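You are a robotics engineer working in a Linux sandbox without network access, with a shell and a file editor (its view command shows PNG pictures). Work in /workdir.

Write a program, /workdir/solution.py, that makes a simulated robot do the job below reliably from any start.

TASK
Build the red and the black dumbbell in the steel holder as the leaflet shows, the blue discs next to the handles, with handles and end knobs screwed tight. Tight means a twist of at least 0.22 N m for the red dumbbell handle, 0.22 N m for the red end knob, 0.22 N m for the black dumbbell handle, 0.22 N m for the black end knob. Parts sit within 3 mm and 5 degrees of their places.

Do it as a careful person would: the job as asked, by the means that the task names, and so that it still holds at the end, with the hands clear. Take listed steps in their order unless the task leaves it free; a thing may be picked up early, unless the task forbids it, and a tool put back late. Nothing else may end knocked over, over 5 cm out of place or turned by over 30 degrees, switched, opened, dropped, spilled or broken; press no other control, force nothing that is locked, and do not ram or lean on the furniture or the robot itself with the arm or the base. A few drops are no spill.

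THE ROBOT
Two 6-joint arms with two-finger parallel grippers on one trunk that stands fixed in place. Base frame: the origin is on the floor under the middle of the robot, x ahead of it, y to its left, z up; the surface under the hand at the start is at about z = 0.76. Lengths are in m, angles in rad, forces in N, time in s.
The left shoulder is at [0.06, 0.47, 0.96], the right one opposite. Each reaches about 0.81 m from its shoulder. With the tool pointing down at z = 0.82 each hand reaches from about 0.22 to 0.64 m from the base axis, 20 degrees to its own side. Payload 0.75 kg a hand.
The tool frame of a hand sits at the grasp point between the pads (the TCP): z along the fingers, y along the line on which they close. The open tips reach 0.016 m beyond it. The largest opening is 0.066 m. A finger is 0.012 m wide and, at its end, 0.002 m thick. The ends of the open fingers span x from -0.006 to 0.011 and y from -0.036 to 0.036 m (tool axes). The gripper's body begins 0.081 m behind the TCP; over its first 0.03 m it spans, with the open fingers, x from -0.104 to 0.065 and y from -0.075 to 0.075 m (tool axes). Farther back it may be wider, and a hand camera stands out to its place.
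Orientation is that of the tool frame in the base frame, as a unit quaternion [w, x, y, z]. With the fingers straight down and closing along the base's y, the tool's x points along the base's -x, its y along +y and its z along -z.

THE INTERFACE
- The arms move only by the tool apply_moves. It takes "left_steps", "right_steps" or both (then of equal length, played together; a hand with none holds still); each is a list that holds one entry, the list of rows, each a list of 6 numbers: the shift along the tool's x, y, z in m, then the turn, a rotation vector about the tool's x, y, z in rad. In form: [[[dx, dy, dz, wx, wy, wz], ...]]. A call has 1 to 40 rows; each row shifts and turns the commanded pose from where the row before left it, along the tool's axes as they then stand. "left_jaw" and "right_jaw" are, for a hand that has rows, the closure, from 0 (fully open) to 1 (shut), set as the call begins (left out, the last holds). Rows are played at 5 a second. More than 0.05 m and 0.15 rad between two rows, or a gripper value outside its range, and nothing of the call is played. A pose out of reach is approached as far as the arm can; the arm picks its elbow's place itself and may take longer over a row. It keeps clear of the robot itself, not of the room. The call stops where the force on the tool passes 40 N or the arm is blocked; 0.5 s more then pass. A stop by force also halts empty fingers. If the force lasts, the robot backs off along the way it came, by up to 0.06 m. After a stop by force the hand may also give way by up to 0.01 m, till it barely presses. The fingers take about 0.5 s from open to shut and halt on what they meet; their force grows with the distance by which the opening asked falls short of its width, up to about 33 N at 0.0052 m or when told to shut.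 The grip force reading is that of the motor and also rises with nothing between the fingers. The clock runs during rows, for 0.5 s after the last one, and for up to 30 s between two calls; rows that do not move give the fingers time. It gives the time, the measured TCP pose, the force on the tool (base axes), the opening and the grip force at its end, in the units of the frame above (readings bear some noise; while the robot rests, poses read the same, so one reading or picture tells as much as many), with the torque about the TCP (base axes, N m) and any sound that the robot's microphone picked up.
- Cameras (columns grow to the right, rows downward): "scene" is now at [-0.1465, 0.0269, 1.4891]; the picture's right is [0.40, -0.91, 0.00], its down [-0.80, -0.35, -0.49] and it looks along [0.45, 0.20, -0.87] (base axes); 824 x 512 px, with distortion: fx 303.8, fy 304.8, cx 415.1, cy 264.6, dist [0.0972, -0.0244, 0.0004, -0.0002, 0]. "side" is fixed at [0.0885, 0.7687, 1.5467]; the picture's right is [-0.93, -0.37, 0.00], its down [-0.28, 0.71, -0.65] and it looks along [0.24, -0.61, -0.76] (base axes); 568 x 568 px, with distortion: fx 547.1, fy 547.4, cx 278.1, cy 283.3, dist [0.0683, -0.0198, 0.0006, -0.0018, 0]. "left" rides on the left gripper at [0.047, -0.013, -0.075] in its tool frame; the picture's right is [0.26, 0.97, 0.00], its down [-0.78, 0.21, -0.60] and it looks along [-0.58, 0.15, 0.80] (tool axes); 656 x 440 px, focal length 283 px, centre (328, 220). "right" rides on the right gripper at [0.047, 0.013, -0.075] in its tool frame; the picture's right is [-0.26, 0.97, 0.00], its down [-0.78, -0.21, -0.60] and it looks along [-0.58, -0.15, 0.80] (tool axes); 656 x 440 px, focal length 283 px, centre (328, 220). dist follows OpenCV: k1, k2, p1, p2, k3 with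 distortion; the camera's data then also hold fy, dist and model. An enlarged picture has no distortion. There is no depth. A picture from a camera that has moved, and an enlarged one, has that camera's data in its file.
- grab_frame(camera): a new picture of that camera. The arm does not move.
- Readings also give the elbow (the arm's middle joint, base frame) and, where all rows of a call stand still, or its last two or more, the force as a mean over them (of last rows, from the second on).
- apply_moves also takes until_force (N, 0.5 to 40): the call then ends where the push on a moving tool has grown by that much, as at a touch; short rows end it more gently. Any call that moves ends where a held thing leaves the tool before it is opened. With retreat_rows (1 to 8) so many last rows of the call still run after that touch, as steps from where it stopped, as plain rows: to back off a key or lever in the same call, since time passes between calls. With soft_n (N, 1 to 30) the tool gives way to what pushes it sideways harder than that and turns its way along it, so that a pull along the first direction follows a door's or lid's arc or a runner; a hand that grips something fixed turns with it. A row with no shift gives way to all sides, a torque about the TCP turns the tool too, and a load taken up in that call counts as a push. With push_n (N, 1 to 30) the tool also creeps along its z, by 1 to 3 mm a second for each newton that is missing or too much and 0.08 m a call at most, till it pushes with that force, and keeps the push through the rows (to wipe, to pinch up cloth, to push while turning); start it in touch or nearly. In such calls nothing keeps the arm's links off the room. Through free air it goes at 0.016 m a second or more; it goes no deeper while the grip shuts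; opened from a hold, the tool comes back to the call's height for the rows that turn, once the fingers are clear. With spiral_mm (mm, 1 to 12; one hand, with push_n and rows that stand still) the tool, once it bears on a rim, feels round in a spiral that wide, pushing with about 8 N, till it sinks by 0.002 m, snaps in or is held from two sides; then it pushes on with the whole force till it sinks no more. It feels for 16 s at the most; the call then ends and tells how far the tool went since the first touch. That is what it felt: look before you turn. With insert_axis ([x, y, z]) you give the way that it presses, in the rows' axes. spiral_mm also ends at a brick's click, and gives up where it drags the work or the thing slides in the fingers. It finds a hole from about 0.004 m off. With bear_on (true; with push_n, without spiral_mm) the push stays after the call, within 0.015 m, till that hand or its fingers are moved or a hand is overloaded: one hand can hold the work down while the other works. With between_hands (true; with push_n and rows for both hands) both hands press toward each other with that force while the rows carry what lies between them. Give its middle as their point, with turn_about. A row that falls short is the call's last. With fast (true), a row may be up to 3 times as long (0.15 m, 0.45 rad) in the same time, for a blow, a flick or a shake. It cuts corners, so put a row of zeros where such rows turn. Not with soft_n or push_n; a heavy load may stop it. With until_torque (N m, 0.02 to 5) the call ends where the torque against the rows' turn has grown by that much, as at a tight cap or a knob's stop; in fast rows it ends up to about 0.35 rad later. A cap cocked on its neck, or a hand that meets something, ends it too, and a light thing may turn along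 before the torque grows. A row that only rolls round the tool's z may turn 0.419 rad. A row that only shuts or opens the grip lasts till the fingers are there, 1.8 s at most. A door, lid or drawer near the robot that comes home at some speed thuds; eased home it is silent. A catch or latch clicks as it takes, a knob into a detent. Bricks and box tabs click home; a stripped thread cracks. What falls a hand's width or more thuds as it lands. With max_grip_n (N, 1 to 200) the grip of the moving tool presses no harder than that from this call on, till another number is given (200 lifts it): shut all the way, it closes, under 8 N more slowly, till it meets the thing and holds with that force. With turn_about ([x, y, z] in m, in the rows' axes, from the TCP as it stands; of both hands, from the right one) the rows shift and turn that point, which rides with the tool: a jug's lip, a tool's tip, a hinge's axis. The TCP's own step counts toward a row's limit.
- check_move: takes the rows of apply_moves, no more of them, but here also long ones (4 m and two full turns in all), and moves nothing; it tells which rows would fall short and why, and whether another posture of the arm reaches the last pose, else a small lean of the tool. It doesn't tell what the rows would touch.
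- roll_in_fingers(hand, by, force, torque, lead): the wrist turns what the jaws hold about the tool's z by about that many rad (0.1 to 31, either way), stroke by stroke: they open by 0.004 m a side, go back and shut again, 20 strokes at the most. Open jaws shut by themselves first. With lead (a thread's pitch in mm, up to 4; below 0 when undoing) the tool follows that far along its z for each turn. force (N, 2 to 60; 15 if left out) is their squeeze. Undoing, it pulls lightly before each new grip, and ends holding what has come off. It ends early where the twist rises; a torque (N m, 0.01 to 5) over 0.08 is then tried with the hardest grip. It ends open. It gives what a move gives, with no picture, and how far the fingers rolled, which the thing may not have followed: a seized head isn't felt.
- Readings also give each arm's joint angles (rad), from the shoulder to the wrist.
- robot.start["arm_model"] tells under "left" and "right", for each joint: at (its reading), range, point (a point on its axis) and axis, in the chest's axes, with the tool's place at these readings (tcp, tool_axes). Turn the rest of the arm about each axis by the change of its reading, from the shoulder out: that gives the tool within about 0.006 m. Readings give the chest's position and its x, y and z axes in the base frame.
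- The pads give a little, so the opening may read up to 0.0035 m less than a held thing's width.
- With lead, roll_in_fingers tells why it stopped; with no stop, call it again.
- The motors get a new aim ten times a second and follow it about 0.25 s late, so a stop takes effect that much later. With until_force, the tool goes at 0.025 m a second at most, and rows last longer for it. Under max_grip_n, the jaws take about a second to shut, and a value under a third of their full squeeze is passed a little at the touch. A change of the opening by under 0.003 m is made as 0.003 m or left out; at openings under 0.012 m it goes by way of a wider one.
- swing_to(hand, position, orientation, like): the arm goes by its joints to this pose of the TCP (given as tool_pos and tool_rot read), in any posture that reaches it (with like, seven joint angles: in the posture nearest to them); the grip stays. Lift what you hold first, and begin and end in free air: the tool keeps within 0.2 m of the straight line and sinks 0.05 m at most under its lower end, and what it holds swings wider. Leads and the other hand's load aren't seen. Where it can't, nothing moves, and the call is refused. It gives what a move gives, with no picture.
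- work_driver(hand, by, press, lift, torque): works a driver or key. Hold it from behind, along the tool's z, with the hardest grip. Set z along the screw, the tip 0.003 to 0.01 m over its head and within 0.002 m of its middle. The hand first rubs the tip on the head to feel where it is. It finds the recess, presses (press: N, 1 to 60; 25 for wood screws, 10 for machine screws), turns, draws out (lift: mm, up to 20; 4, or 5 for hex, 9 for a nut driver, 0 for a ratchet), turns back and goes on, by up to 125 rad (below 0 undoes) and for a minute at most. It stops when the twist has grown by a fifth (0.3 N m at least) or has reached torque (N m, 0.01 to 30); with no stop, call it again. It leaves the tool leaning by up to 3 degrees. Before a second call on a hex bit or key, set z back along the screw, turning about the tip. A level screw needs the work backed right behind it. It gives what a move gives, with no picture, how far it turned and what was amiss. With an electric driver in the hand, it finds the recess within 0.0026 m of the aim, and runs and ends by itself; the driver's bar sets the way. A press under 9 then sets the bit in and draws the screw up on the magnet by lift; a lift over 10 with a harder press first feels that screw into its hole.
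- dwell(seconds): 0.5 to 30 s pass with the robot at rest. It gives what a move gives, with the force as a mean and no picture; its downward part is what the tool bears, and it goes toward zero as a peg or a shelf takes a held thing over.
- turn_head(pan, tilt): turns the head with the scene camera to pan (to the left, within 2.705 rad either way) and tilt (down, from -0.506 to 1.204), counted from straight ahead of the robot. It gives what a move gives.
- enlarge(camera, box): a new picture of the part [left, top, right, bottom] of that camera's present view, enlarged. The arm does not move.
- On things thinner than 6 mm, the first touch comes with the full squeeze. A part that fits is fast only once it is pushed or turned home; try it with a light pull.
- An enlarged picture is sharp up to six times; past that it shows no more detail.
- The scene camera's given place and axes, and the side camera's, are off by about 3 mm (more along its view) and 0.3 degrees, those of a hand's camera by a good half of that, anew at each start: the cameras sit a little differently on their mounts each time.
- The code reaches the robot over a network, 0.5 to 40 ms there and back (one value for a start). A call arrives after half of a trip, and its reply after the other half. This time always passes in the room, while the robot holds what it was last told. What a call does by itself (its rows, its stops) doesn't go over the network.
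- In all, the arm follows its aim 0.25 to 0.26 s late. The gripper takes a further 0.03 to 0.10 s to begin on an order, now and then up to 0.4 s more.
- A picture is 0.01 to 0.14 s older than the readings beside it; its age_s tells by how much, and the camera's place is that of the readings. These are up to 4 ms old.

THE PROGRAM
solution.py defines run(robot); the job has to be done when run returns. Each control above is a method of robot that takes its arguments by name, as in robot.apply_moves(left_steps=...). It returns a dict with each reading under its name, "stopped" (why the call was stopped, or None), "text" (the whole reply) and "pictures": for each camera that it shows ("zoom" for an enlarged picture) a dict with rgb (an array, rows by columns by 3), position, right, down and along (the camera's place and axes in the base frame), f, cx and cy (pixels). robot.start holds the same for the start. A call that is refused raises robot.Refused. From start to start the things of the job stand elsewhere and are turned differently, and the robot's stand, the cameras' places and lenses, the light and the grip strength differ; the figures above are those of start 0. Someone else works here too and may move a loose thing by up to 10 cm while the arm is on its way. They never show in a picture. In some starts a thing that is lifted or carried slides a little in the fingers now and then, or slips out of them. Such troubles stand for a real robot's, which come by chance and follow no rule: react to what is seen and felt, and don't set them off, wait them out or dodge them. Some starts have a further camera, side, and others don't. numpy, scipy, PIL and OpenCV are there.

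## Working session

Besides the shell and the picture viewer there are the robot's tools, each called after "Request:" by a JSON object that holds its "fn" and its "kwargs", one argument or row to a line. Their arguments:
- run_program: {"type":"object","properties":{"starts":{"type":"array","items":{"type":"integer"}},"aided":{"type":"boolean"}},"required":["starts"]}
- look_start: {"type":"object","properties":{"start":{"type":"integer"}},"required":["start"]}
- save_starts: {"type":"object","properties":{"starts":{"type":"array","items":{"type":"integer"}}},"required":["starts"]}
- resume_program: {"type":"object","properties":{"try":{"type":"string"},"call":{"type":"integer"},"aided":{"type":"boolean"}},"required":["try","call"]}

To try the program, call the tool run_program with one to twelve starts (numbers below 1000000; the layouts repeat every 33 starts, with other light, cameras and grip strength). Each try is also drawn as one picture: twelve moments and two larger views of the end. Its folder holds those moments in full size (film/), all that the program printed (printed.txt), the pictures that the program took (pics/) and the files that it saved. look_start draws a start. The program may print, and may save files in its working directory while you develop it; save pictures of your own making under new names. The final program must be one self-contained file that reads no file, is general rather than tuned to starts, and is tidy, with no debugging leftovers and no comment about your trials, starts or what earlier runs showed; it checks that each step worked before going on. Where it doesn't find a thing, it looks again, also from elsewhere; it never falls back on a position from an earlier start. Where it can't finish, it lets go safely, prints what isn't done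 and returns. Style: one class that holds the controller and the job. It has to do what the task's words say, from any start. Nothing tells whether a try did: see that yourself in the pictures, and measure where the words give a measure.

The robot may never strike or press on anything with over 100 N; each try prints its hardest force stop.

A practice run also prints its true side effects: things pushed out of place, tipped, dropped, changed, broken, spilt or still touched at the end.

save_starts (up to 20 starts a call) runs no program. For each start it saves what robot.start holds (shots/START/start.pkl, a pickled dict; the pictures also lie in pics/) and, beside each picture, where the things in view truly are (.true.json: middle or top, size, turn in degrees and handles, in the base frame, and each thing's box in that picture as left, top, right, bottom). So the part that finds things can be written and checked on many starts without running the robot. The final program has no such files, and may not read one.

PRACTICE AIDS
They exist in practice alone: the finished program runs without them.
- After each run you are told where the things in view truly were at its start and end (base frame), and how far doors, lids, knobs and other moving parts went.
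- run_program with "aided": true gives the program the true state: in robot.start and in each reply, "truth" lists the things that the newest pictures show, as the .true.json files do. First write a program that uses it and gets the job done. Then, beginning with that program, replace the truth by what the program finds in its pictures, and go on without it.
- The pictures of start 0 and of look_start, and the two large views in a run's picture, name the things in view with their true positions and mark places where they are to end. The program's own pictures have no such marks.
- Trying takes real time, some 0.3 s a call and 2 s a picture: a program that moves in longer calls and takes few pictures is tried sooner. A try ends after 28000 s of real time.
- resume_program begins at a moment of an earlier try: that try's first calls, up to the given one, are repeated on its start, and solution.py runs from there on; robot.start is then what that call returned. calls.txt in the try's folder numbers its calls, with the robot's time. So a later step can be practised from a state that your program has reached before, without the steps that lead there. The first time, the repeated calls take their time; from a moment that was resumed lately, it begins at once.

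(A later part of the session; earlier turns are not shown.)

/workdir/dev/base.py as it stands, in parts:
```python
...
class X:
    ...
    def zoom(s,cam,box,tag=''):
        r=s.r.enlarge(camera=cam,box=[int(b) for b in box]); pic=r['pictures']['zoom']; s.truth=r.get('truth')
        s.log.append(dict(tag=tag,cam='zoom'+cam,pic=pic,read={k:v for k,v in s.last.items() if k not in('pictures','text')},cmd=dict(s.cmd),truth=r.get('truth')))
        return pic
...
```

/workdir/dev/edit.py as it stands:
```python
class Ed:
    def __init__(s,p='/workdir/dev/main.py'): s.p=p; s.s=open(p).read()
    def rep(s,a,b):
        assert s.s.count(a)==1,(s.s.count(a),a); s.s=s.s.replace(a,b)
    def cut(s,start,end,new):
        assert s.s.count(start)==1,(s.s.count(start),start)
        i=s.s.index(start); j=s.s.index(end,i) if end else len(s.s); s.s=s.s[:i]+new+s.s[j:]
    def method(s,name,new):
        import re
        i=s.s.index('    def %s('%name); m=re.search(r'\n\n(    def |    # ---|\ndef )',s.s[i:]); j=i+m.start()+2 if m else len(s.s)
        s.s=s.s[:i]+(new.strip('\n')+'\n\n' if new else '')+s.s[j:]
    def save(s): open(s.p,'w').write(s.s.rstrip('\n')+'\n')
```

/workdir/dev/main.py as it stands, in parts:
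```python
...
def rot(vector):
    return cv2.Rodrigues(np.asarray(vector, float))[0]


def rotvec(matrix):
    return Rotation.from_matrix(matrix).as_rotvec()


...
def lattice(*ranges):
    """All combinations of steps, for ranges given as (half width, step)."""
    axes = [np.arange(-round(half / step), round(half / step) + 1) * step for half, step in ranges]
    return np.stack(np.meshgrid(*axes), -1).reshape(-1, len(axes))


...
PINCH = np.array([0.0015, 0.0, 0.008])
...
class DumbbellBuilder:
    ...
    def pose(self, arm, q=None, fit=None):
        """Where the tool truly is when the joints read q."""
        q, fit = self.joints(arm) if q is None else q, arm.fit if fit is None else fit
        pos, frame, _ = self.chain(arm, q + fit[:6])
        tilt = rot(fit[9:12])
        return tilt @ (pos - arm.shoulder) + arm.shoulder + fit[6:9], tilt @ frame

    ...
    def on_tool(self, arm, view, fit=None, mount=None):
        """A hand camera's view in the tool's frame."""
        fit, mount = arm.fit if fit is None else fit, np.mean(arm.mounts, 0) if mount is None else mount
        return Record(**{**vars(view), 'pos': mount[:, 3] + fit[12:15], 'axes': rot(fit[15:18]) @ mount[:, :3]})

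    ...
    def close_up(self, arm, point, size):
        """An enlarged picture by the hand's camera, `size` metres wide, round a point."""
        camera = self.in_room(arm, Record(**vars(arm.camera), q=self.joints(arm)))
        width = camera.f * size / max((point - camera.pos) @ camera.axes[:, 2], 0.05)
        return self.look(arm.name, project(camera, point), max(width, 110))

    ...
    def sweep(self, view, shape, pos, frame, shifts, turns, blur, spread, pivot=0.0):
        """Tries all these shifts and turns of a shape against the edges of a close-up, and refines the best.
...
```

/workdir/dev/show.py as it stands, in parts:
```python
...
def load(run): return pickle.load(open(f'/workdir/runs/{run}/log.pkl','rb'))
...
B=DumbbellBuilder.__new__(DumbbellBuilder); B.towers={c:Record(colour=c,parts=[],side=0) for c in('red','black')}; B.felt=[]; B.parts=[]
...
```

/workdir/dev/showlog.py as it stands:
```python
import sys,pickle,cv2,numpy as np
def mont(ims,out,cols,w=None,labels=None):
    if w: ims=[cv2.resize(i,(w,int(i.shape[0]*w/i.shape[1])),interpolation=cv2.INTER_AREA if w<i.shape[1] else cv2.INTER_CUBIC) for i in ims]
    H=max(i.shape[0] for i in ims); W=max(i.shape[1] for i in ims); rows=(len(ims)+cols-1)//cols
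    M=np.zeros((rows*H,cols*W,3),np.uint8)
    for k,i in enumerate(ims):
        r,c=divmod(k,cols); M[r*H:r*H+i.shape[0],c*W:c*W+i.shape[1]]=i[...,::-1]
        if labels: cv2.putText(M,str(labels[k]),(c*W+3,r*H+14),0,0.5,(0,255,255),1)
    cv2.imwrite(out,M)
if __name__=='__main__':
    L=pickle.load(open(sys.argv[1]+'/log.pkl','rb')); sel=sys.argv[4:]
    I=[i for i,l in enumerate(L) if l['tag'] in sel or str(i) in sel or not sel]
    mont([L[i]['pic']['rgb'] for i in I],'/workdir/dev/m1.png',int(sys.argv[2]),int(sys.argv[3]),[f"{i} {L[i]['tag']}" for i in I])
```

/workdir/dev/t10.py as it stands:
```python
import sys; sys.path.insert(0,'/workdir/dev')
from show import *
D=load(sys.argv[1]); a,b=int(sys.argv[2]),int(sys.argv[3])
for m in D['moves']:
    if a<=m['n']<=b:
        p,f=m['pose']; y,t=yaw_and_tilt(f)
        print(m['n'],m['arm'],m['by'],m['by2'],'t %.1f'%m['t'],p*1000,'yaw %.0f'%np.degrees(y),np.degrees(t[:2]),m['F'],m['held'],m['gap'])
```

Request:
{"fn": "resume_program", "kwargs": {
  "try": "033_start51",
  "call": 413,
  "aided": true
}}

```text
start 51: the program ran to its end; ended at 1007 s after 31 calls; force stops 0; side effects: none; picture: runs/035_start51/film.png
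truly, at the start (base frame, m): steel dumbbell holder middle [0.404, 0.143, 0.77], turned 10.0 degrees; red dumbbell end middle [0.445, 0.435, 0.809], turned -90.0 degrees; small weight disc middle [0.285, 0.523, 0.771], turned -90.0 degrees; middle weight disc middle [0.365, -0.121, 0.773], turned -92.0 degrees; large weight disc middle [0.365, 0.347, 0.774], turned -90.0 degrees; large weight disc middle [0.288, -0.031, 0.774], turned -92.0 degrees; middle weight disc middle [0.282, -0.206, 0.773], turned -92.0 degrees; small weight disc middle [0.285, 0.435, 0.771], turned -90.0 degrees; black dumbbell end middle [0.445, -0.124, 0.809], turned -92.0 degrees; small weight disc middle [0.362, -0.209, 0.771], turned -92.0 degrees; middle weight disc middle [0.365, 0.435, 0.773], turned -90.0 degrees; large weight disc middle [0.285, 0.347, 0.774], turned -90.0 degrees; large weight disc middle [0.285, -0.118, 0.774], turned -92.0 degrees; middle weight disc middle [0.365, 0.523, 0.773], turned -90.0 degrees; small weight disc middle [0.368, -0.033, 0.771], turned -92.0 degrees; red dumbbell handle middle [0.445, 0.523, 0.86], turned -90.0 degrees
truly, at the end (base frame, m): steel dumbbell holder middle [0.404, 0.143, 0.77], turned 10.0 degrees; red dumbbell end middle [0.461, 0.154, 0.817], turned -53.0 degrees; small weight disc middle [0.461, 0.154, 0.801], turned -160.0 degrees; middle weight disc middle [0.365, -0.121, 0.773], turned -92.0 degrees; large weight disc middle [0.461, 0.154, 0.837], turned -113.0 degrees; large weight disc middle [0.288, -0.03, 0.774], turned -92.0 degrees; middle weight disc middle [0.347, 0.134, 0.818], turned -64.0 degrees; small weight disc middle [0.285, 0.435, 0.771], turned -90.0 degrees; black dumbbell end middle [0.347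, 0.133, 0.817], turned -110.0 degrees; small weight disc middle [0.362, -0.209, 0.771], turned -92.0 degrees; middle weight disc middle [0.46, 0.153, 0.818], turned -116.0 degrees; large weight disc middle [0.285, 0.347, 0.774], turned -90.0 degrees; large weight disc middle [0.347, 0.133, 0.837], turned -73.0 degrees; middle weight disc middle [0.365, 0.523, 0.773], turned -90.0 degrees; small weight disc middle [0.347, 0.133, 0.801], turned -100.0 degrees; red dumbbell handle middle [0.461, 0.154, 0.943], turned -151.0 degrees
1 lines; END 444 cpu 5 [5, 4]
```

```bash
cd /workdir; cat runs/035_start51/dev.txt; python3 dev/t10.py 035_start51 420 446;  python3 dev/show.py 035_start51 3 600 raw 3 4 5 6 7 8 9 10 11
```

```text
   pick right black handle lean 0 roll 0 cost 0.0
    locate black handle True 0.75 moved [-0.93 -0.05  0.13] err None tilt 0 None p 0
     align 3 [ 0.59 -0.24 -0.54] [-0.01  0.39 -0.09]
     plumb -7 lag 2.1 [-0.26 -0.26]
     plumb -5 lag 2.1 [0.18 0.2 ]
     plumb 37 lag -2.3 [ 0.13 -0.3 ]
    gap 0.0114
    hold True 0.82 [  0.21  -0.41 146.04] d [-1.87  0.37  0.12] [-0.12 -0.65  0.  ] err None tilt 0.3 None p 1
    hold True 0.82 [  0.74  -0.25 146.16] d [0.53 0.16 0.13] [-0.08  0.25 -0.  ] err None tilt 0.8 None p 2
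     align 1 [ 0.93 -0.8  -1.77] [ 0.18  0.15 -0.39]
     plumb -11 lag 1.2 [0.13 0.38]
     plumb 86 lag -9.7 [-0.26  0.74]
   set_down black handle [288.47 -29.05 784.  ]
    locate black handle True 0.83 moved [-0.7  -0.6   0.19] err None tilt 0 None p 9
END 444 cpu 5 [5, 4]
420 right command align t 968.6 [ 440.61 -212.49  917.11] yaw 34 [-0.11  0.36] [ 2.1   2.1   1.1  -0.02  0.09 -0.06] None 0.0657
421 right command align t 971.7 [ 441.4  -211.99  919.59] yaw 34 [-0.01  0.39] [ 1.8   1.1   1.3   0.03  0.09 -0.01] None 0.0657
422 right command follow t 973.3 [ 441.14 -212.25  914.25] yaw 34 [0.27 0.01] [ 0.8   0.    2.5  -0.01  0.06 -0.04] None 0.0657
423 right command follow t 974.4 [ 441.32 -212.05  911.26] yaw 34 [0.24 0.12] [ 1.   -0.1   2.3   0.    0.07  0.  ] None 0.0657
424 right command shut_hand t 975.7 [ 440.82 -211.95  910.06] yaw 34 [0.24 0.12] [ 1.6   0.5   5.1  -0.18  0.05 -0.02] None 0.0114
425 right command follow t 979.1 [ 440.95 -212.24  944.59] yaw 34 [-0.17  0.68] [ 0.6   0.2  -6.9   0.1  -0.03  0.02] handle 0.0114
427 right command follow t 982.0 [286.93 -29.47 971.4 ] yaw 63 [-0.14 -0.59] [-4.4  -8.   -5.7   0.1   0.01 -0.06] handle 0.0114
429 right command follow t 983.5 [286.74 -27.13 956.56] yaw 63 [-0.01 -0.35] [ 0.8   1.4  -1.1  -0.09 -0.02 -0.04] handle 0.0114
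430 right command align t 986.6 [288.26 -30.43 940.39] yaw 62 [0.13 0.32] [-1.    0.7  -1.9  -0.04  0.   -0.03] handle 0.0114
431 right command follow t 989.0 [288.39 -30.06 930.4 ] yaw 62 [0.2  0.24] [ 0.5   2.4   3.   -0.17  0.01  0.  ] handle 0.0114
433 right command release t 990.4 [288.87 -29.35 930.07] yaw 62 [0.42 0.11] [-0.3   1.1   7.6   0.   -0.13  0.04] handle 0.0114
435 right command open_hand t 991.8 [288.21 -31.69 923.63] yaw 62 [-0.59  0.41] [ 0.9   0.6   1.7  -0.06  0.05  0.01] None 0.0655
437 right command follow t 995.4 [ 287.95  -30.94 1000.25] yaw 62 [-1.19  0.78] [ 1.3   0.6  -1.2   0.05  0.05  0.04] None 0.0655
439 right command follow t 1001.0 [ 297.8  -599.04 1093.49] yaw 0 [2.2  0.25] [-3.5   2.7  -3.7  -0.04 -0.06 -0.05] None 0.0655
441 left command follow t 1006.8 [277.37   1.57 990.12] yaw -66 [ 2.76 -0.54] [  5.3  -10.2    1.6    0.04   0.1    0.08] None 0.066
```

View /workdir/dev/m1.png

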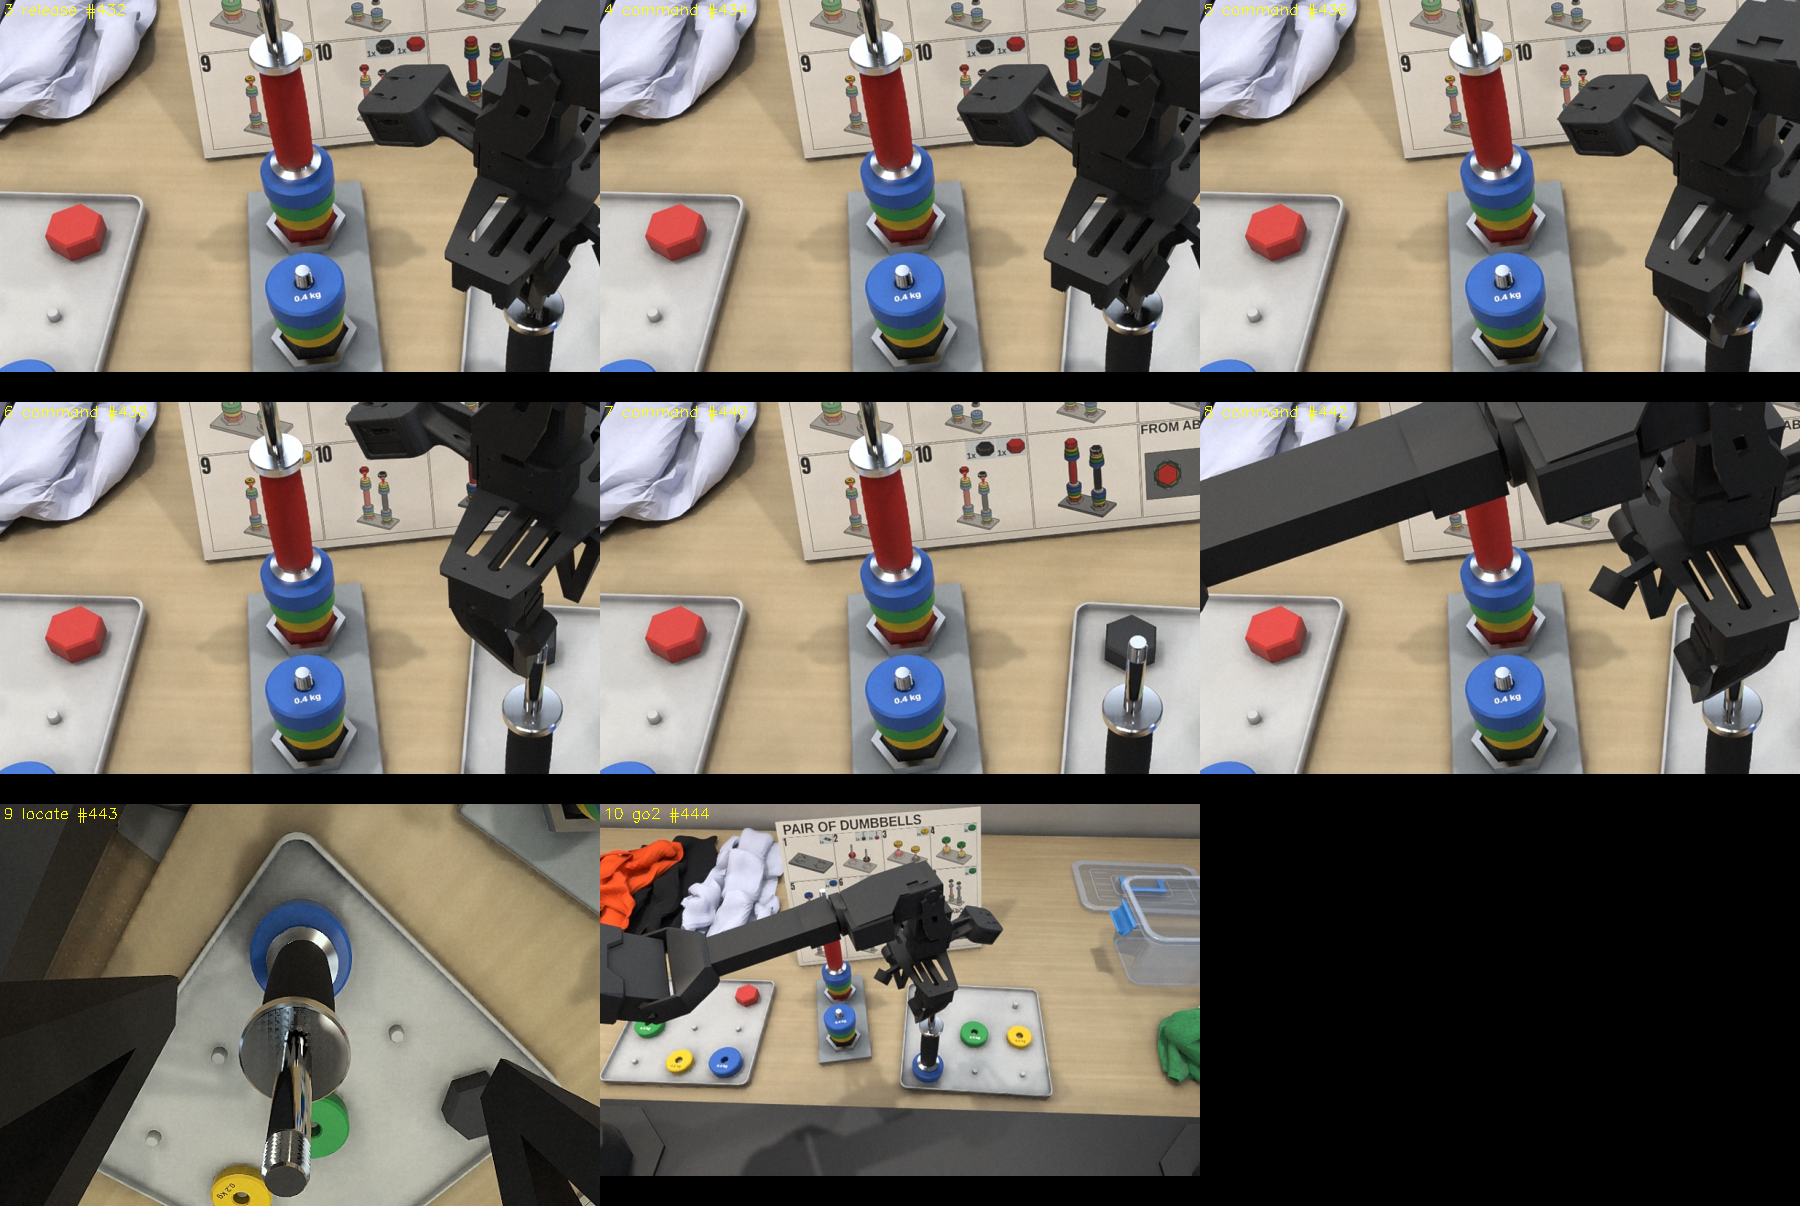

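```bash
cd /workdir; cat > solution.py <<'E'
import numpy as np
def run(robot):
    def shot():
        robot.enlarge(camera='scene',box=[340,230,540,354]); robot.grab_frame(camera='right')
    print(robot.start['right_tool_pos'],robot.start['right_finger_gap']); shot()
    r=robot.apply_moves(right_steps=[[[0]*6]*2],right_jaw=0,max_grip_n=200); print(r['right_tool_pos']); shot()
    robot.dwell(seconds=2); shot()
E
```

```text
(no output)
```

Request:
{"fn": "resume_program", "kwargs": {
  "try": "033_start51",
  "call": 430,
  "aided": true
}}

```text
start 51: the program ran to its end; ended at 990 s after 8 calls; force stops 0; side effects: bell black handle is still touched; picture: runs/036_start51/film.png
truly, at the start (base frame, m): steel dumbbell holder middle [0.404, 0.143, 0.77], turned 10.0 degrees; red dumbbell end middle [0.445, 0.435, 0.809], turned -90.0 degrees; small weight disc middle [0.285, 0.523, 0.771], turned -90.0 degrees; middle weight disc middle [0.365, -0.121, 0.773], turned -92.0 degrees; large weight disc middle [0.365, 0.347, 0.774], turned -90.0 degrees; large weight disc middle [0.288, -0.031, 0.774], turned -92.0 degrees; middle weight disc middle [0.282, -0.206, 0.773], turned -92.0 degrees; small weight disc middle [0.285, 0.435, 0.771], turned -90.0 degrees; black dumbbell end middle [0.445, -0.124, 0.809], turned -92.0 degrees; small weight disc middle [0.362, -0.209, 0.771], turned -92.0 degrees; middle weight disc middle [0.365, 0.435, 0.773], turned -90.0 degrees; large weight disc middle [0.285, 0.347, 0.774], turned -90.0 degrees; large weight disc middle [0.285, -0.118, 0.774], turned -92.0 degrees; middle weight disc middle [0.365, 0.523, 0.773], turned -90.0 degrees; small weight disc middle [0.368, -0.033,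 0.771], turned -92.0 degrees; red dumbbell handle middle [0.445, 0.523, 0.86], turned -90.0 degrees
truly, at the end (base frame, m): steel dumbbell holder middle [0.404, 0.143, 0.77], turned 10.0 degrees; red dumbbell end middle [0.461, 0.154, 0.817], turned -53.0 degrees; small weight disc middle [0.461, 0.154, 0.801], turned -160.0 degrees; middle weight disc middle [0.365, -0.121, 0.773], turned -92.0 degrees; large weight disc middle [0.461, 0.154, 0.837], turned -113.0 degrees; large weight disc middle [0.29, -0.03, 0.774], turned -92.0 degrees; middle weight disc middle [0.347, 0.134, 0.818], turned -64.0 degrees; small weight disc middle [0.285, 0.435, 0.771], turned -90.0 degrees; black dumbbell end middle [0.347, 0.133, 0.817], turned -110.0 degrees; small weight disc middle [0.362, -0.209, 0.771], turned -92.0 degrees; middle weight disc middle [0.46, 0.153, 0.818], turned -116.0 degrees; large weight disc middle [0.285, 0.347, 0.774], turned -90.0 degrees; large weight disc middle [0.347, 0.133, 0.837], turned -73.0 degrees; middle weight disc middle [0.365, 0.523, 0.773], turned -90.0 degrees; small weight disc middle [0.347, 0.133, 0.801], turned -100.0 degrees; red dumbbell handle middle [0.461, 0.154, 0.943], turned -151.0 degrees
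[0.2848, -0.0268, 0.931] 0.0114
[0.2842, -0.0271, 0.9283]
```

```bash
cd /workdir; ls runs/036_start51/pics | grep png; python3 - <<'E'
import sys,glob,cv2; sys.path.insert(0,'dev')
from showlog import mont
F=sorted(glob.glob('runs/036_start51/pics/*.png'))[-6:]
mont([cv2.imread(f)[...,::-1].copy() for f in F[0::2]+F[1::2]],'dev/m1.png',3,600,[f[-14:] for f in F[0::2]+F[1::2]])
E
```

```text
483_zoom.png
484_right.png
486_zoom.png
487_right.png
489_zoom.png
490_right.png
```

View /workdir/dev/m1.png

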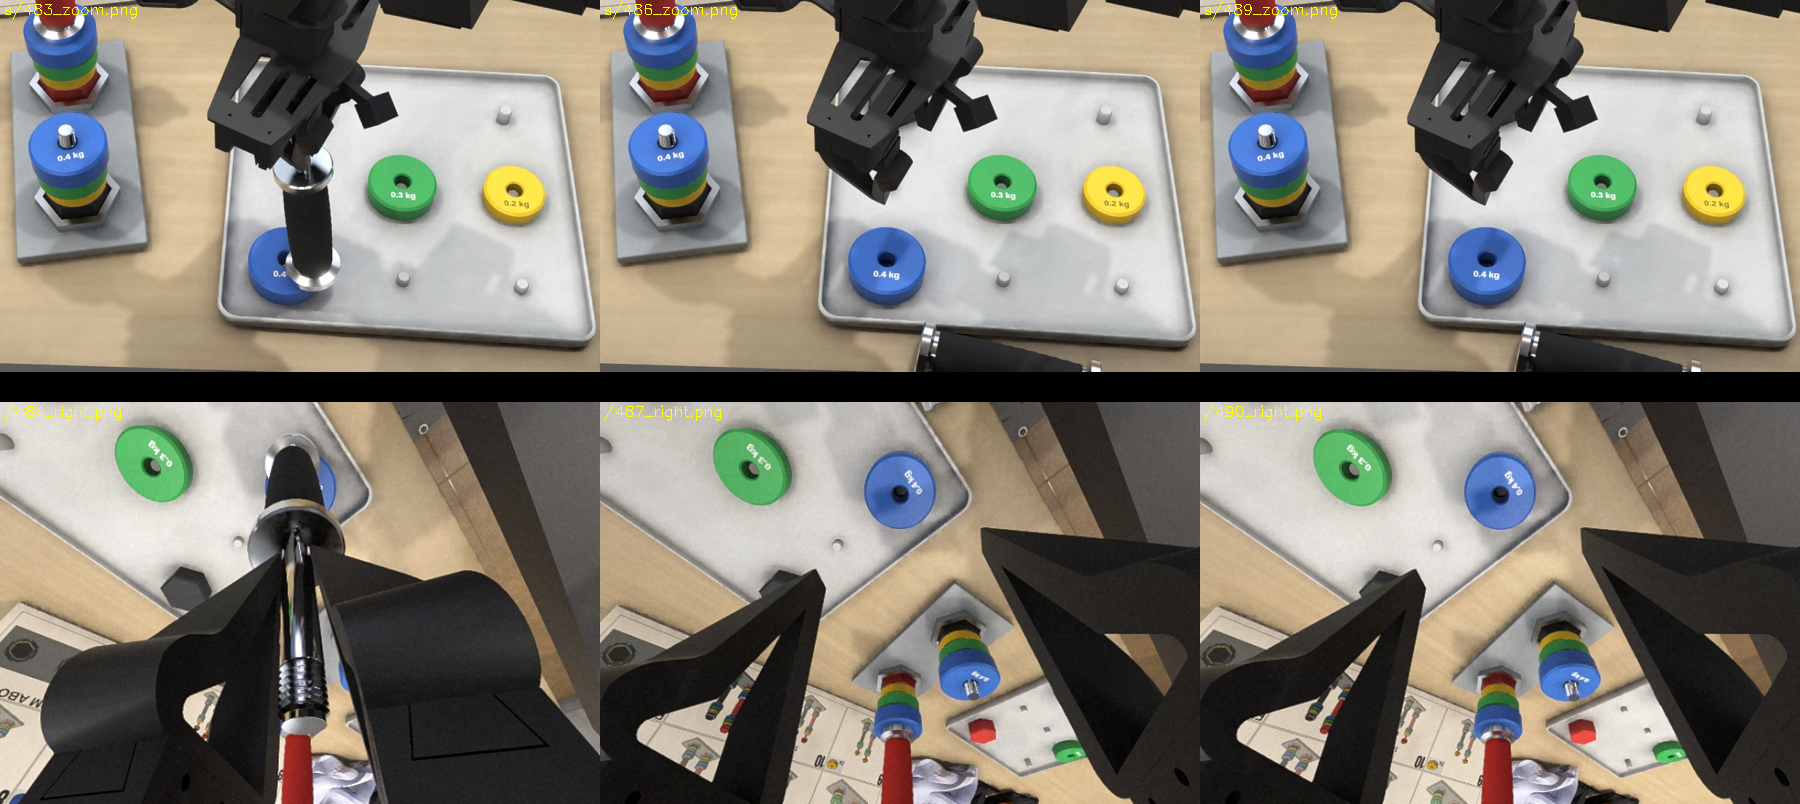

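```bash
cd /workdir; cat > solution.py <<'E'
import numpy as np
def run(robot):
    def shot():
        robot.enlarge(camera='scene',box=[340,230,540,354]); robot.grab_frame(camera='right')
    print(robot.start['right_tool_pos'],robot.start['right_finger_gap'],robot.start['right_grasp_force']); shot()
    r=robot.dwell(seconds=2); shot(); print(r['right_tool_pos'],r['right_finger_gap'],r['right_grasp_force'])
E
```

```text
(no output)
```

Request:
{"fn": "resume_program", "kwargs": {
  "try": "033_start51",
  "call": 429,
  "aided": true
}}

```text
start 51: the program ran to its end; ended at 988 s after 5 calls; force stops 0; side effects: bell black handle is still touched; picture: runs/037_start51/film.png
truly, at the start (base frame, m): steel dumbbell holder middle [0.404, 0.143, 0.77], turned 10.0 degrees; red dumbbell end middle [0.445, 0.435, 0.809], turned -90.0 degrees; small weight disc middle [0.285, 0.523, 0.771], turned -90.0 degrees; middle weight disc middle [0.365, -0.121, 0.773], turned -92.0 degrees; large weight disc middle [0.365, 0.347, 0.774], turned -90.0 degrees; large weight disc middle [0.288, -0.031, 0.774], turned -92.0 degrees; middle weight disc middle [0.282, -0.206, 0.773], turned -92.0 degrees; small weight disc middle [0.285, 0.435, 0.771], turned -90.0 degrees; black dumbbell end middle [0.445, -0.124, 0.809], turned -92.0 degrees; small weight disc middle [0.362, -0.209, 0.771], turned -92.0 degrees; middle weight disc middle [0.365, 0.435, 0.773], turned -90.0 degrees; large weight disc middle [0.285, 0.347, 0.774], turned -90.0 degrees; large weight disc middle [0.285, -0.118, 0.774], turned -92.0 degrees; middle weight disc middle [0.365, 0.523, 0.773], turned -90.0 degrees; small weight disc middle [0.368, -0.033, 0.771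], turned -92.0 degrees; red dumbbell handle middle [0.445, 0.523, 0.86], turned -90.0 degrees
truly, at the end (base frame, m): steel dumbbell holder middle [0.404, 0.143, 0.77], turned 10.0 degrees; red dumbbell end middle [0.461, 0.154, 0.817], turned -53.0 degrees; small weight disc middle [0.461, 0.154, 0.801], turned -160.0 degrees; middle weight disc middle [0.365, -0.121, 0.773], turned -92.0 degrees; large weight disc middle [0.461, 0.154, 0.837], turned -113.0 degrees; large weight disc middle [0.288, -0.03, 0.774], turned -92.0 degrees; middle weight disc middle [0.347, 0.134, 0.818], turned -64.0 degrees; small weight disc middle [0.285, 0.435, 0.771], turned -90.0 degrees; black dumbbell end middle [0.347, 0.133, 0.817], turned -110.0 degrees; small weight disc middle [0.362, -0.209, 0.771], turned -92.0 degrees; middle weight disc middle [0.46, 0.153, 0.818], turned -116.0 degrees; large weight disc middle [0.285, 0.347, 0.774], turned -90.0 degrees; large weight disc middle [0.347, 0.133, 0.837], turned -73.0 degrees; middle weight disc middle [0.365, 0.523, 0.773], turned -90.0 degrees; small weight disc middle [0.347, 0.133, 0.801], turned -100.0 degrees; red dumbbell handle middle [0.461, 0.154, 0.943], turned -151.0 degrees
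[0.2839, -0.0253, 0.9353] 0.0114 25.3
[0.2839, -0.0253, 0.9353] 0.0114 24.8
```

Request:
{"fn": "resume_program", "kwargs": {
  "try": "033_start51",
  "call": 428,
  "aided": true
}}

```text
start 51: the program ran to its end; ended at 985 s after 5 calls; force stops 0; side effects: bell black handle is still touched; bell black handle does not stay where it was left; picture: runs/038_start51/film.png
truly, at the start (base frame, m): steel dumbbell holder middle [0.404, 0.143, 0.77], turned 10.0 degrees; red dumbbell end middle [0.445, 0.435, 0.809], turned -90.0 degrees; small weight disc middle [0.285, 0.523, 0.771], turned -90.0 degrees; middle weight disc middle [0.365, -0.121, 0.773], turned -92.0 degrees; large weight disc middle [0.365, 0.347, 0.774], turned -90.0 degrees; large weight disc middle [0.288, -0.031, 0.774], turned -92.0 degrees; middle weight disc middle [0.282, -0.206, 0.773], turned -92.0 degrees; small weight disc middle [0.285, 0.435, 0.771], turned -90.0 degrees; black dumbbell end middle [0.445, -0.124, 0.809], turned -92.0 degrees; small weight disc middle [0.362, -0.209, 0.771], turned -92.0 degrees; middle weight disc middle [0.365, 0.435, 0.773], turned -90.0 degrees; large weight disc middle [0.285, 0.347, 0.774], turned -90.0 degrees; large weight disc middle [0.285, -0.118, 0.774], turned -92.0 degrees; middle weight disc middle [0.365, 0.523, 0.773], turned -90.0 degrees; small weight disc middle [0.368, -0.033, 0.771], turned -92.0 degrees; red dumbbell handle middle [0.445, 0.523, 0.86], turned -90.0 degrees
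truly, at the end (base frame, m): steel dumbbell holder middle [0.404, 0.143, 0.77], turned 10.0 degrees; red dumbbell end middle [0.461, 0.154, 0.817], turned -53.0 degrees; small weight disc middle [0.461, 0.154, 0.801], turned -160.0 degrees; middle weight disc middle [0.365, -0.121, 0.773], turned -92.0 degrees; large weight disc middle [0.461, 0.154, 0.837], turned -113.0 degrees; large weight disc middle [0.288, -0.03, 0.774], turned -92.0 degrees; middle weight disc middle [0.347, 0.134, 0.818], turned -64.0 degrees; small weight disc middle [0.285, 0.435, 0.771], turned -90.0 degrees; black dumbbell end middle [0.347, 0.133, 0.817], turned -110.0 degrees; small weight disc middle [0.362, -0.209, 0.771], turned -92.0 degrees; middle weight disc middle [0.46, 0.153, 0.818], turned -116.0 degrees; large weight disc middle [0.285, 0.347, 0.774], turned -90.0 degrees; large weight disc middle [0.347, 0.133, 0.837], turned -73.0 degrees; middle weight disc middle [0.365, 0.523, 0.773], turned -90.0 degrees; small weight disc middle [0.347, 0.133, 0.801], turned -100.0 degrees; red dumbbell handle middle [0.461, 0.154, 0.943], turned -151.0 degrees
[0.2837, -0.0253, 0.948] 0.0114 25.3
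[0.2839, -0.0258, 0.9474] 0.0114 25.2
```

```bash
cd /workdir; python3 - <<'E'
import sys,glob,cv2; sys.path.insert(0,'dev')
from showlog import mont
R=sorted(glob.glob('runs/03[6-9]_start51'))[::-1]; print(R)
F=[sorted(glob.glob(r+'/pics/*zoom.png'))[0] for r in R]+[sorted(glob.glob(r+'/pics/*right.png'))[0] for r in R]
mont([cv2.imread(f)[...,::-1].copy() for f in F],'dev/m1.png',3,600,[f[5:8]+f[-14:] for f in F])
E
```

```text
['runs/038_start51', 'runs/037_start51', 'runs/036_start51']
```

View /workdir/dev/m1.png

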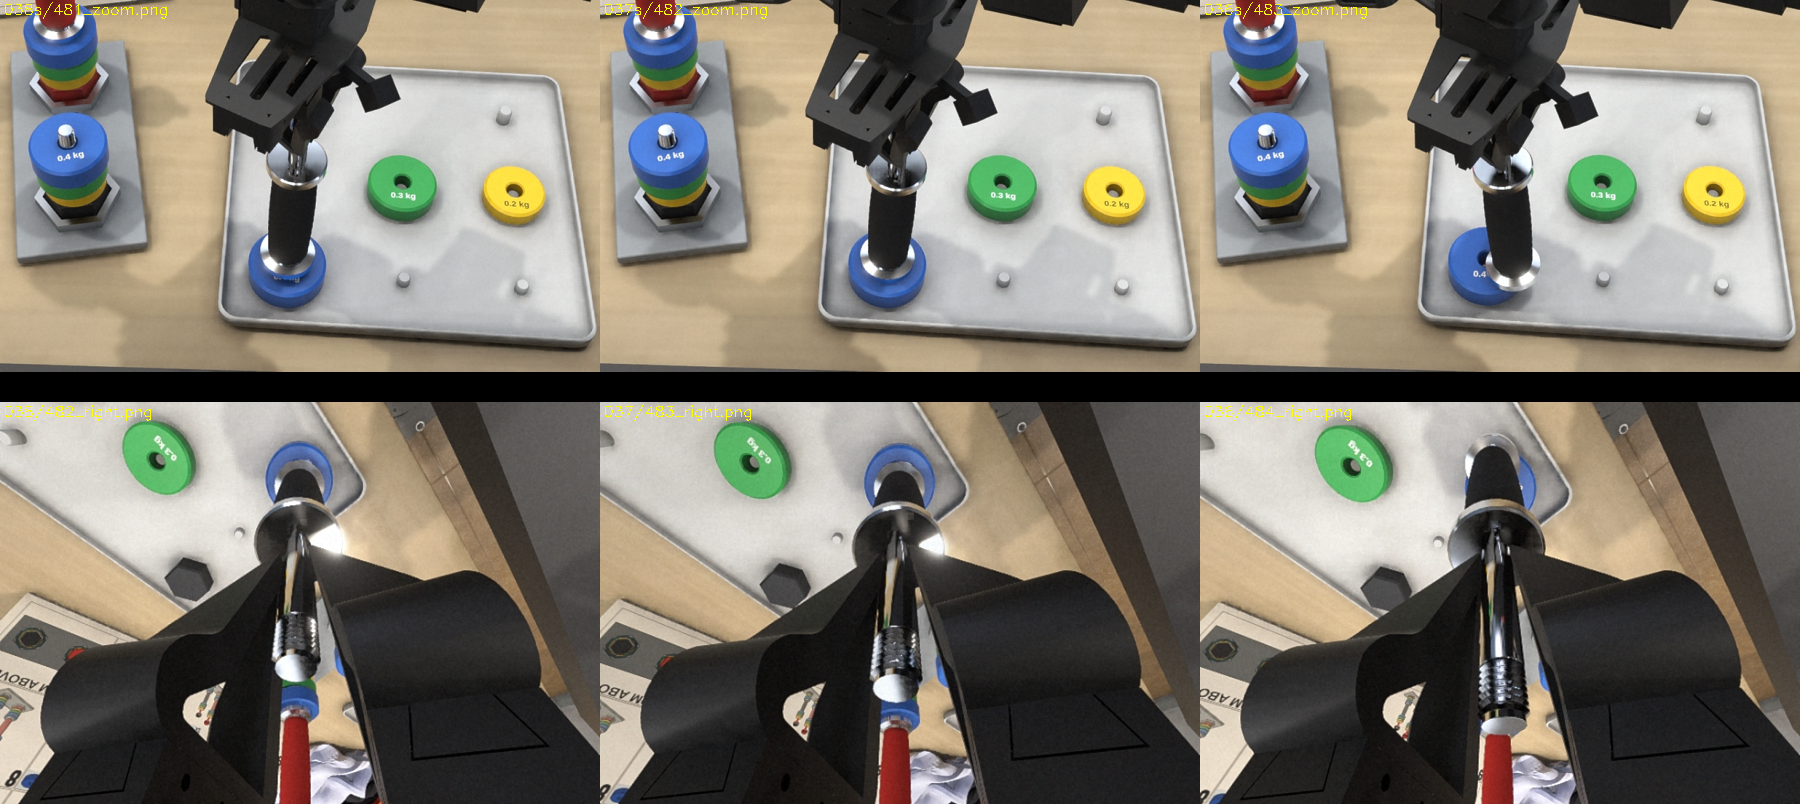

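```bash
cd /workdir; grep -A14 'stand_up black handle' runs/033_start48/dev.txt | cut -c1-180;  grep -A14 'stand_up black handle' runs/033_start55/dev.txt | cut -c1-180; python3 dev/show.py 033_start48 4 450 94 95 96 97; cp dev/m1.png dev/m2.png;  python3 dev/show.py 033_start55 4 450 86 87 88 89; python3 -c "
import cv2,numpy as np; cv2.imwrite('dev/m1.png',np.vstack([cv2.imread('dev/m2.png'),cv2.imread('dev/m1.png')]))"
```

```text
   stand_up black handle [493.08 -14.02 793.4 ] [-0.23 -0.97 -0.07]
   pick right black handle lean 0 roll 30 cost 0.6
    locate black handle True 0.78 moved [-0.21 -0.46 -0.09] err None tilt 94 None p 94
     align 1 [-0.24 -0.64 -1.87] [-0.44 -0.12  0.26]
     plumb -6 lag 0.6 [-0.2   0.07]
     plumb 181 lag -3.0 [-2.78  2.27]
    gap 0.0081
    hold False 0.16 [-109.33    0.3   105.02] d [0. 0. 0.] [0. 0. 0.] err None tilt 47.1 None p 95
    hold False 0.09 [-109.33    0.3   105.02] d [0. 0. 0.] [0. 0. 0.] err None tilt 47.1 None p 96
    hold False 0.07 [-109.33    0.3   105.02] d [0. 0. 0.] [0. 0. 0.] err None tilt 10.1 None p 97
     align 2 [ 0.16  0.91 -1.12] [-0.13  0.16  0.32]
     plumb -12 lag 3.1 [0.35 0.06]
     plumb -6 lag 3.3 [0.22 0.07]
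     plumb 76 lag -4.8 [ 0.52 -0.55]
   set_down black handle [ 435.9 -319.6  760. ]
   stand_up black handle [ 403.75 -239.91  791.84] [-0.99  0.09 -0.07]
   pick right black handle lean 0 roll -39 cost 0.9
    locate black handle True 0.77 moved [-0.13 -0.12  0.01] err None tilt 94 None p 86
     align 3 [-0.07 -0.08 -0.67] [-0.09 -0.04  0.04]
     plumb -7 lag -0.3 [-0.78 -1.23]
     plumb 183 lag -1.9 [1.68 5.96]
    gap 0.0071
    hold False 0.28 [-105.55    0.16  103.25] d [0. 0. 0.] [0. 0. 0.] err None tilt 47.0 None p 87
    hold False 0.05 [-105.55    0.16  103.25] d [0. 0. 0.] [0. 0. 0.] err None tilt 47.0 None p 88
    hold False 0.07 [-105.55    0.16  103.25] d [0. 0. 0.] [0. 0. 0.] err None tilt 9.1 None p 89
     align 2 [-1.31  0.19 -2.97] [-0.14 -0.02 -0.14]
     plumb -10 lag -0.6 [-1.26 -0.24]
     plumb 80 lag -2.3 [ 0.09 -0.22]
   set_down black handle [ 280.79 -318.91  760.  ]
    inspect black handle True 0.49 moved [-5.64  2.49  0.38] err None tilt 0 None p 90
```

View /workdir/dev/m1.png

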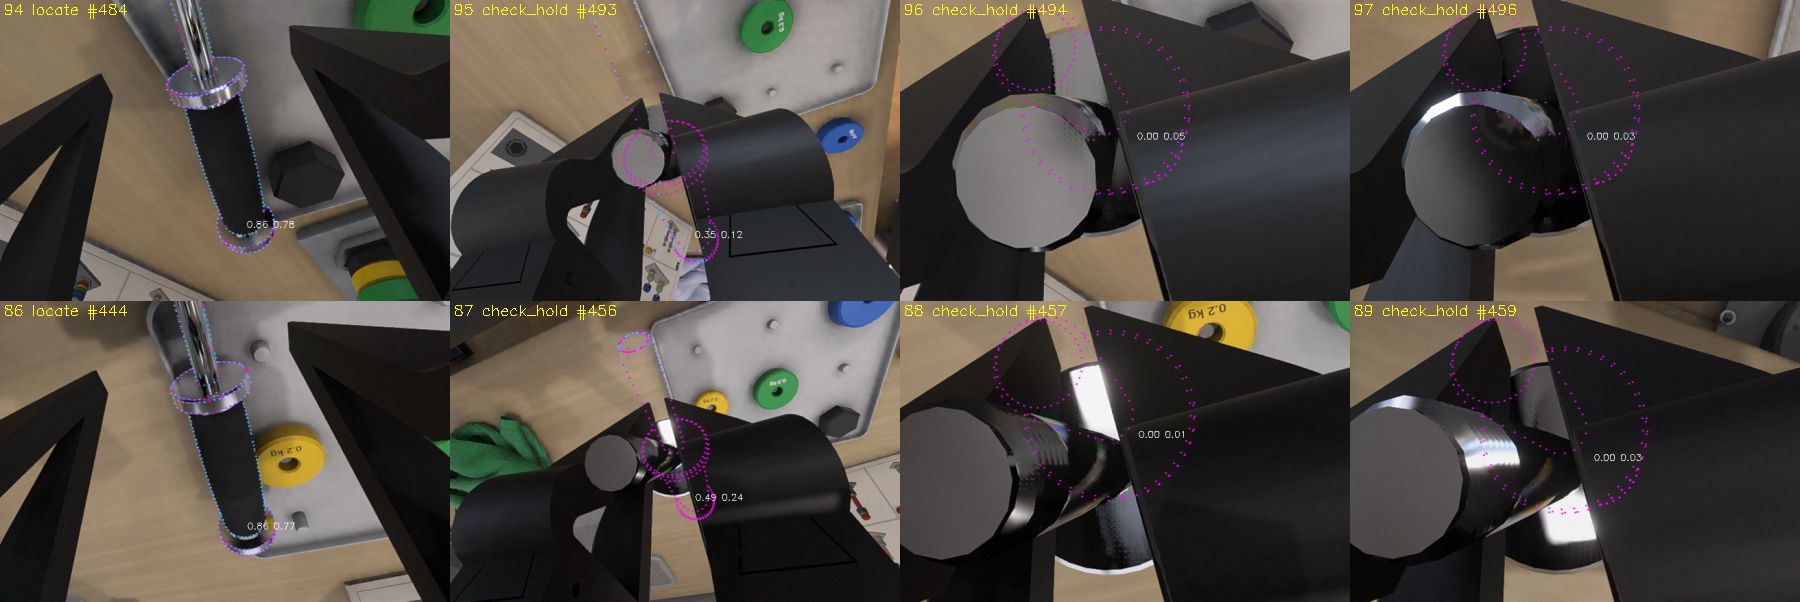

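```bash
cd /workdir; python3 - <<'E'
import sys; sys.path.insert(0,'dev')
from edit import Ed
e=Ed()
e.method('check_hold','''
    def check_hold(self, arm, swing=0.0):
        """Measures how the part sits in the fingers, and tells whether it could.

        The part may have slid, a long one as far as its rod goes, or swung by up to `swing` about them."""
        held, shape = arm.held, arm.held.part.shape
        pos, frame = self.pose(arm)
        middle = held.pos + held.frame[:, 2] * shape.shoulder / 2
        view = self.on_tool(arm, self.close_up(arm, pos + frame @ middle, 0.09 + 0.4 * shape.shoulder + 2 * swing * held.pinch))
        sight = (middle - view.pos) * [1, 0, 1] / (middle - view.pos)[2]
        spin, step = 0.06 if held.part.kind == 'end' else 0, 0.04 if held.pinch < 0.02 else 0.02
        slides, fits = np.arange(0, shape.height - held.pinch, 0.018) if held.pinch > 0.02 else [], []
        for scope, sway, slide in [(1, 2, 0), (3, 6, 0), *((3, 12, slide) for slide in slides)]:
            shifts = lattice((0.002 * scope, 0.0005), (0.0005, 0.0005), (0.004 * scope, 0.001)) @ [[1, 0, 0], [0, 1, 0], sight]
            turns = [rotvec(rot([0, angle, 0]) @ rot(held.frame[:, 2] * twist))
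                     for angle, twist in lattice((step * sway + swing, step), (spin, 0.03))]
            fits.append(self.sweep(view, shape, held.pos - held.frame[:, 2] * slide, held.frame, shifts, turns, 0.0003,
                                   np.array([0.002, 0.0005, 0.002, 0.01, 0.05, spin]), held.pinch + slide))
            fits[-1].score -= 0.02 * (scope - 1)
            if fits[-1].score > 0.7:
                break
        fit = max(fits, key=lambda fit: fit.score)
        if fit.score > 0.55:
            held.pos, held.frame, held.pinch = fit.pos, fit.frame, (PINCH - fit.pos) @ fit.frame[:, 2]
        return fit.score > 0.55
''')
e.save()
E
cat > dev/t11.py <<'E'
import sys,copy,time; sys.path.insert(0,'/workdir/dev')
from show import *
def recheck(l,swing=0.):
    arm=copy.deepcopy(l['arm']); v=view(l); B.close_up=lambda *a:v; B.pose=lambda *a:l['pose']
    sc=[]; sw=DumbbellBuilder.sweep
    def f(*a): r=sw(B,*a); sc.append(r.score); return r
    B.sweep=f; p0,m0=arm.held.pos,arm.held.frame; t=time.time(); ok=B.check_hold(arm,swing); h=arm.held
    print(l['n'],h.part.kind,ok,np.array(sc),(h.pos-p0)*1000,np.degrees(rotvec(h.frame@m0.T)),'pinch %.3f'%h.pinch,'%.1fs'%(time.time()-t)); return arm
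if __name__=='__main__':
    L=load(sys.argv[1])['log']
    for i in map(int,sys.argv[2:]): recheck(L[i])
E
python3 dev/t11.py 033_start40 80 81 84 86; python3 dev/t11.py 033_start48 95 96 97;  python3 dev/t11.py 033_start55 87 88 89 97 101; python3 dev/t11.py 032_start48 74;  python3 dev/t11.py 032_start51 50
```

```text
442 handle True [0.17 0.31 0.31 0.79] [-1.66  0.85 36.58] [-0.41 -0.11 -0.  ] pinch 0.177 2.5s
444 handle False [-0.    0.03  0.12  0.21  0.12] [0. 0. 0.] [0. 0. 0.] pinch 0.140 3.3s
473 handle True [0.84] [-0.36  0.03  0.25] [ 0.02 -0.2   0.  ] pinch 0.137 0.1s
476 handle True [0.84] [ 0.05 -0.07 -0.18] [ 0.03  0.01 -0.  ] pinch 0.137 0.1s
493 handle False [0.09 0.14 0.14 0.12 0.12] [0. 0. 0.] [0. 0. 0.] pinch 0.145 2.9s
494 handle False [0.02 0.09 0.09 0.11 0.09] [0. 0. 0.] [0. 0. 0.] pinch 0.145 3.0s
496 handle False [0.02 0.07 0.05 0.08 0.07] [0. 0. 0.] [0. 0. 0.] pinch 0.145 2.9s
456 handle False [0.1  0.2  0.33 0.17 0.12] [0. 0. 0.] [0. 0. 0.] pinch 0.145 2.9s
457 handle False [0.04 0.04 0.08 0.11 0.08] [0. 0. 0.] [0. 0. 0.] pinch 0.145 2.9s
459 handle False [0.02 0.07 0.06 0.11 0.08] [0. 0. 0.] [0. 0. 0.] pinch 0.145 2.9s
505 handle True [0.8] [ 0.04 -0.13  1.07] [ 0.06  0.02 -0.  ] pinch 0.143 0.1s
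531 handle True [0.82] [-2.38 -0.24  5.46] [ 0.11 -0.97 -0.  ] pinch 0.148 0.1s
401 handle True [0.6  0.6  0.6  0.76] [-1.23  0.58  1.24] [-0.33 -0.42  0.  ] pinch 0.139 2.7s
230 green False [0.12 0.21] [0. 0. 0.] [0. 0. 0.] pinch 0.010 0.7s
```

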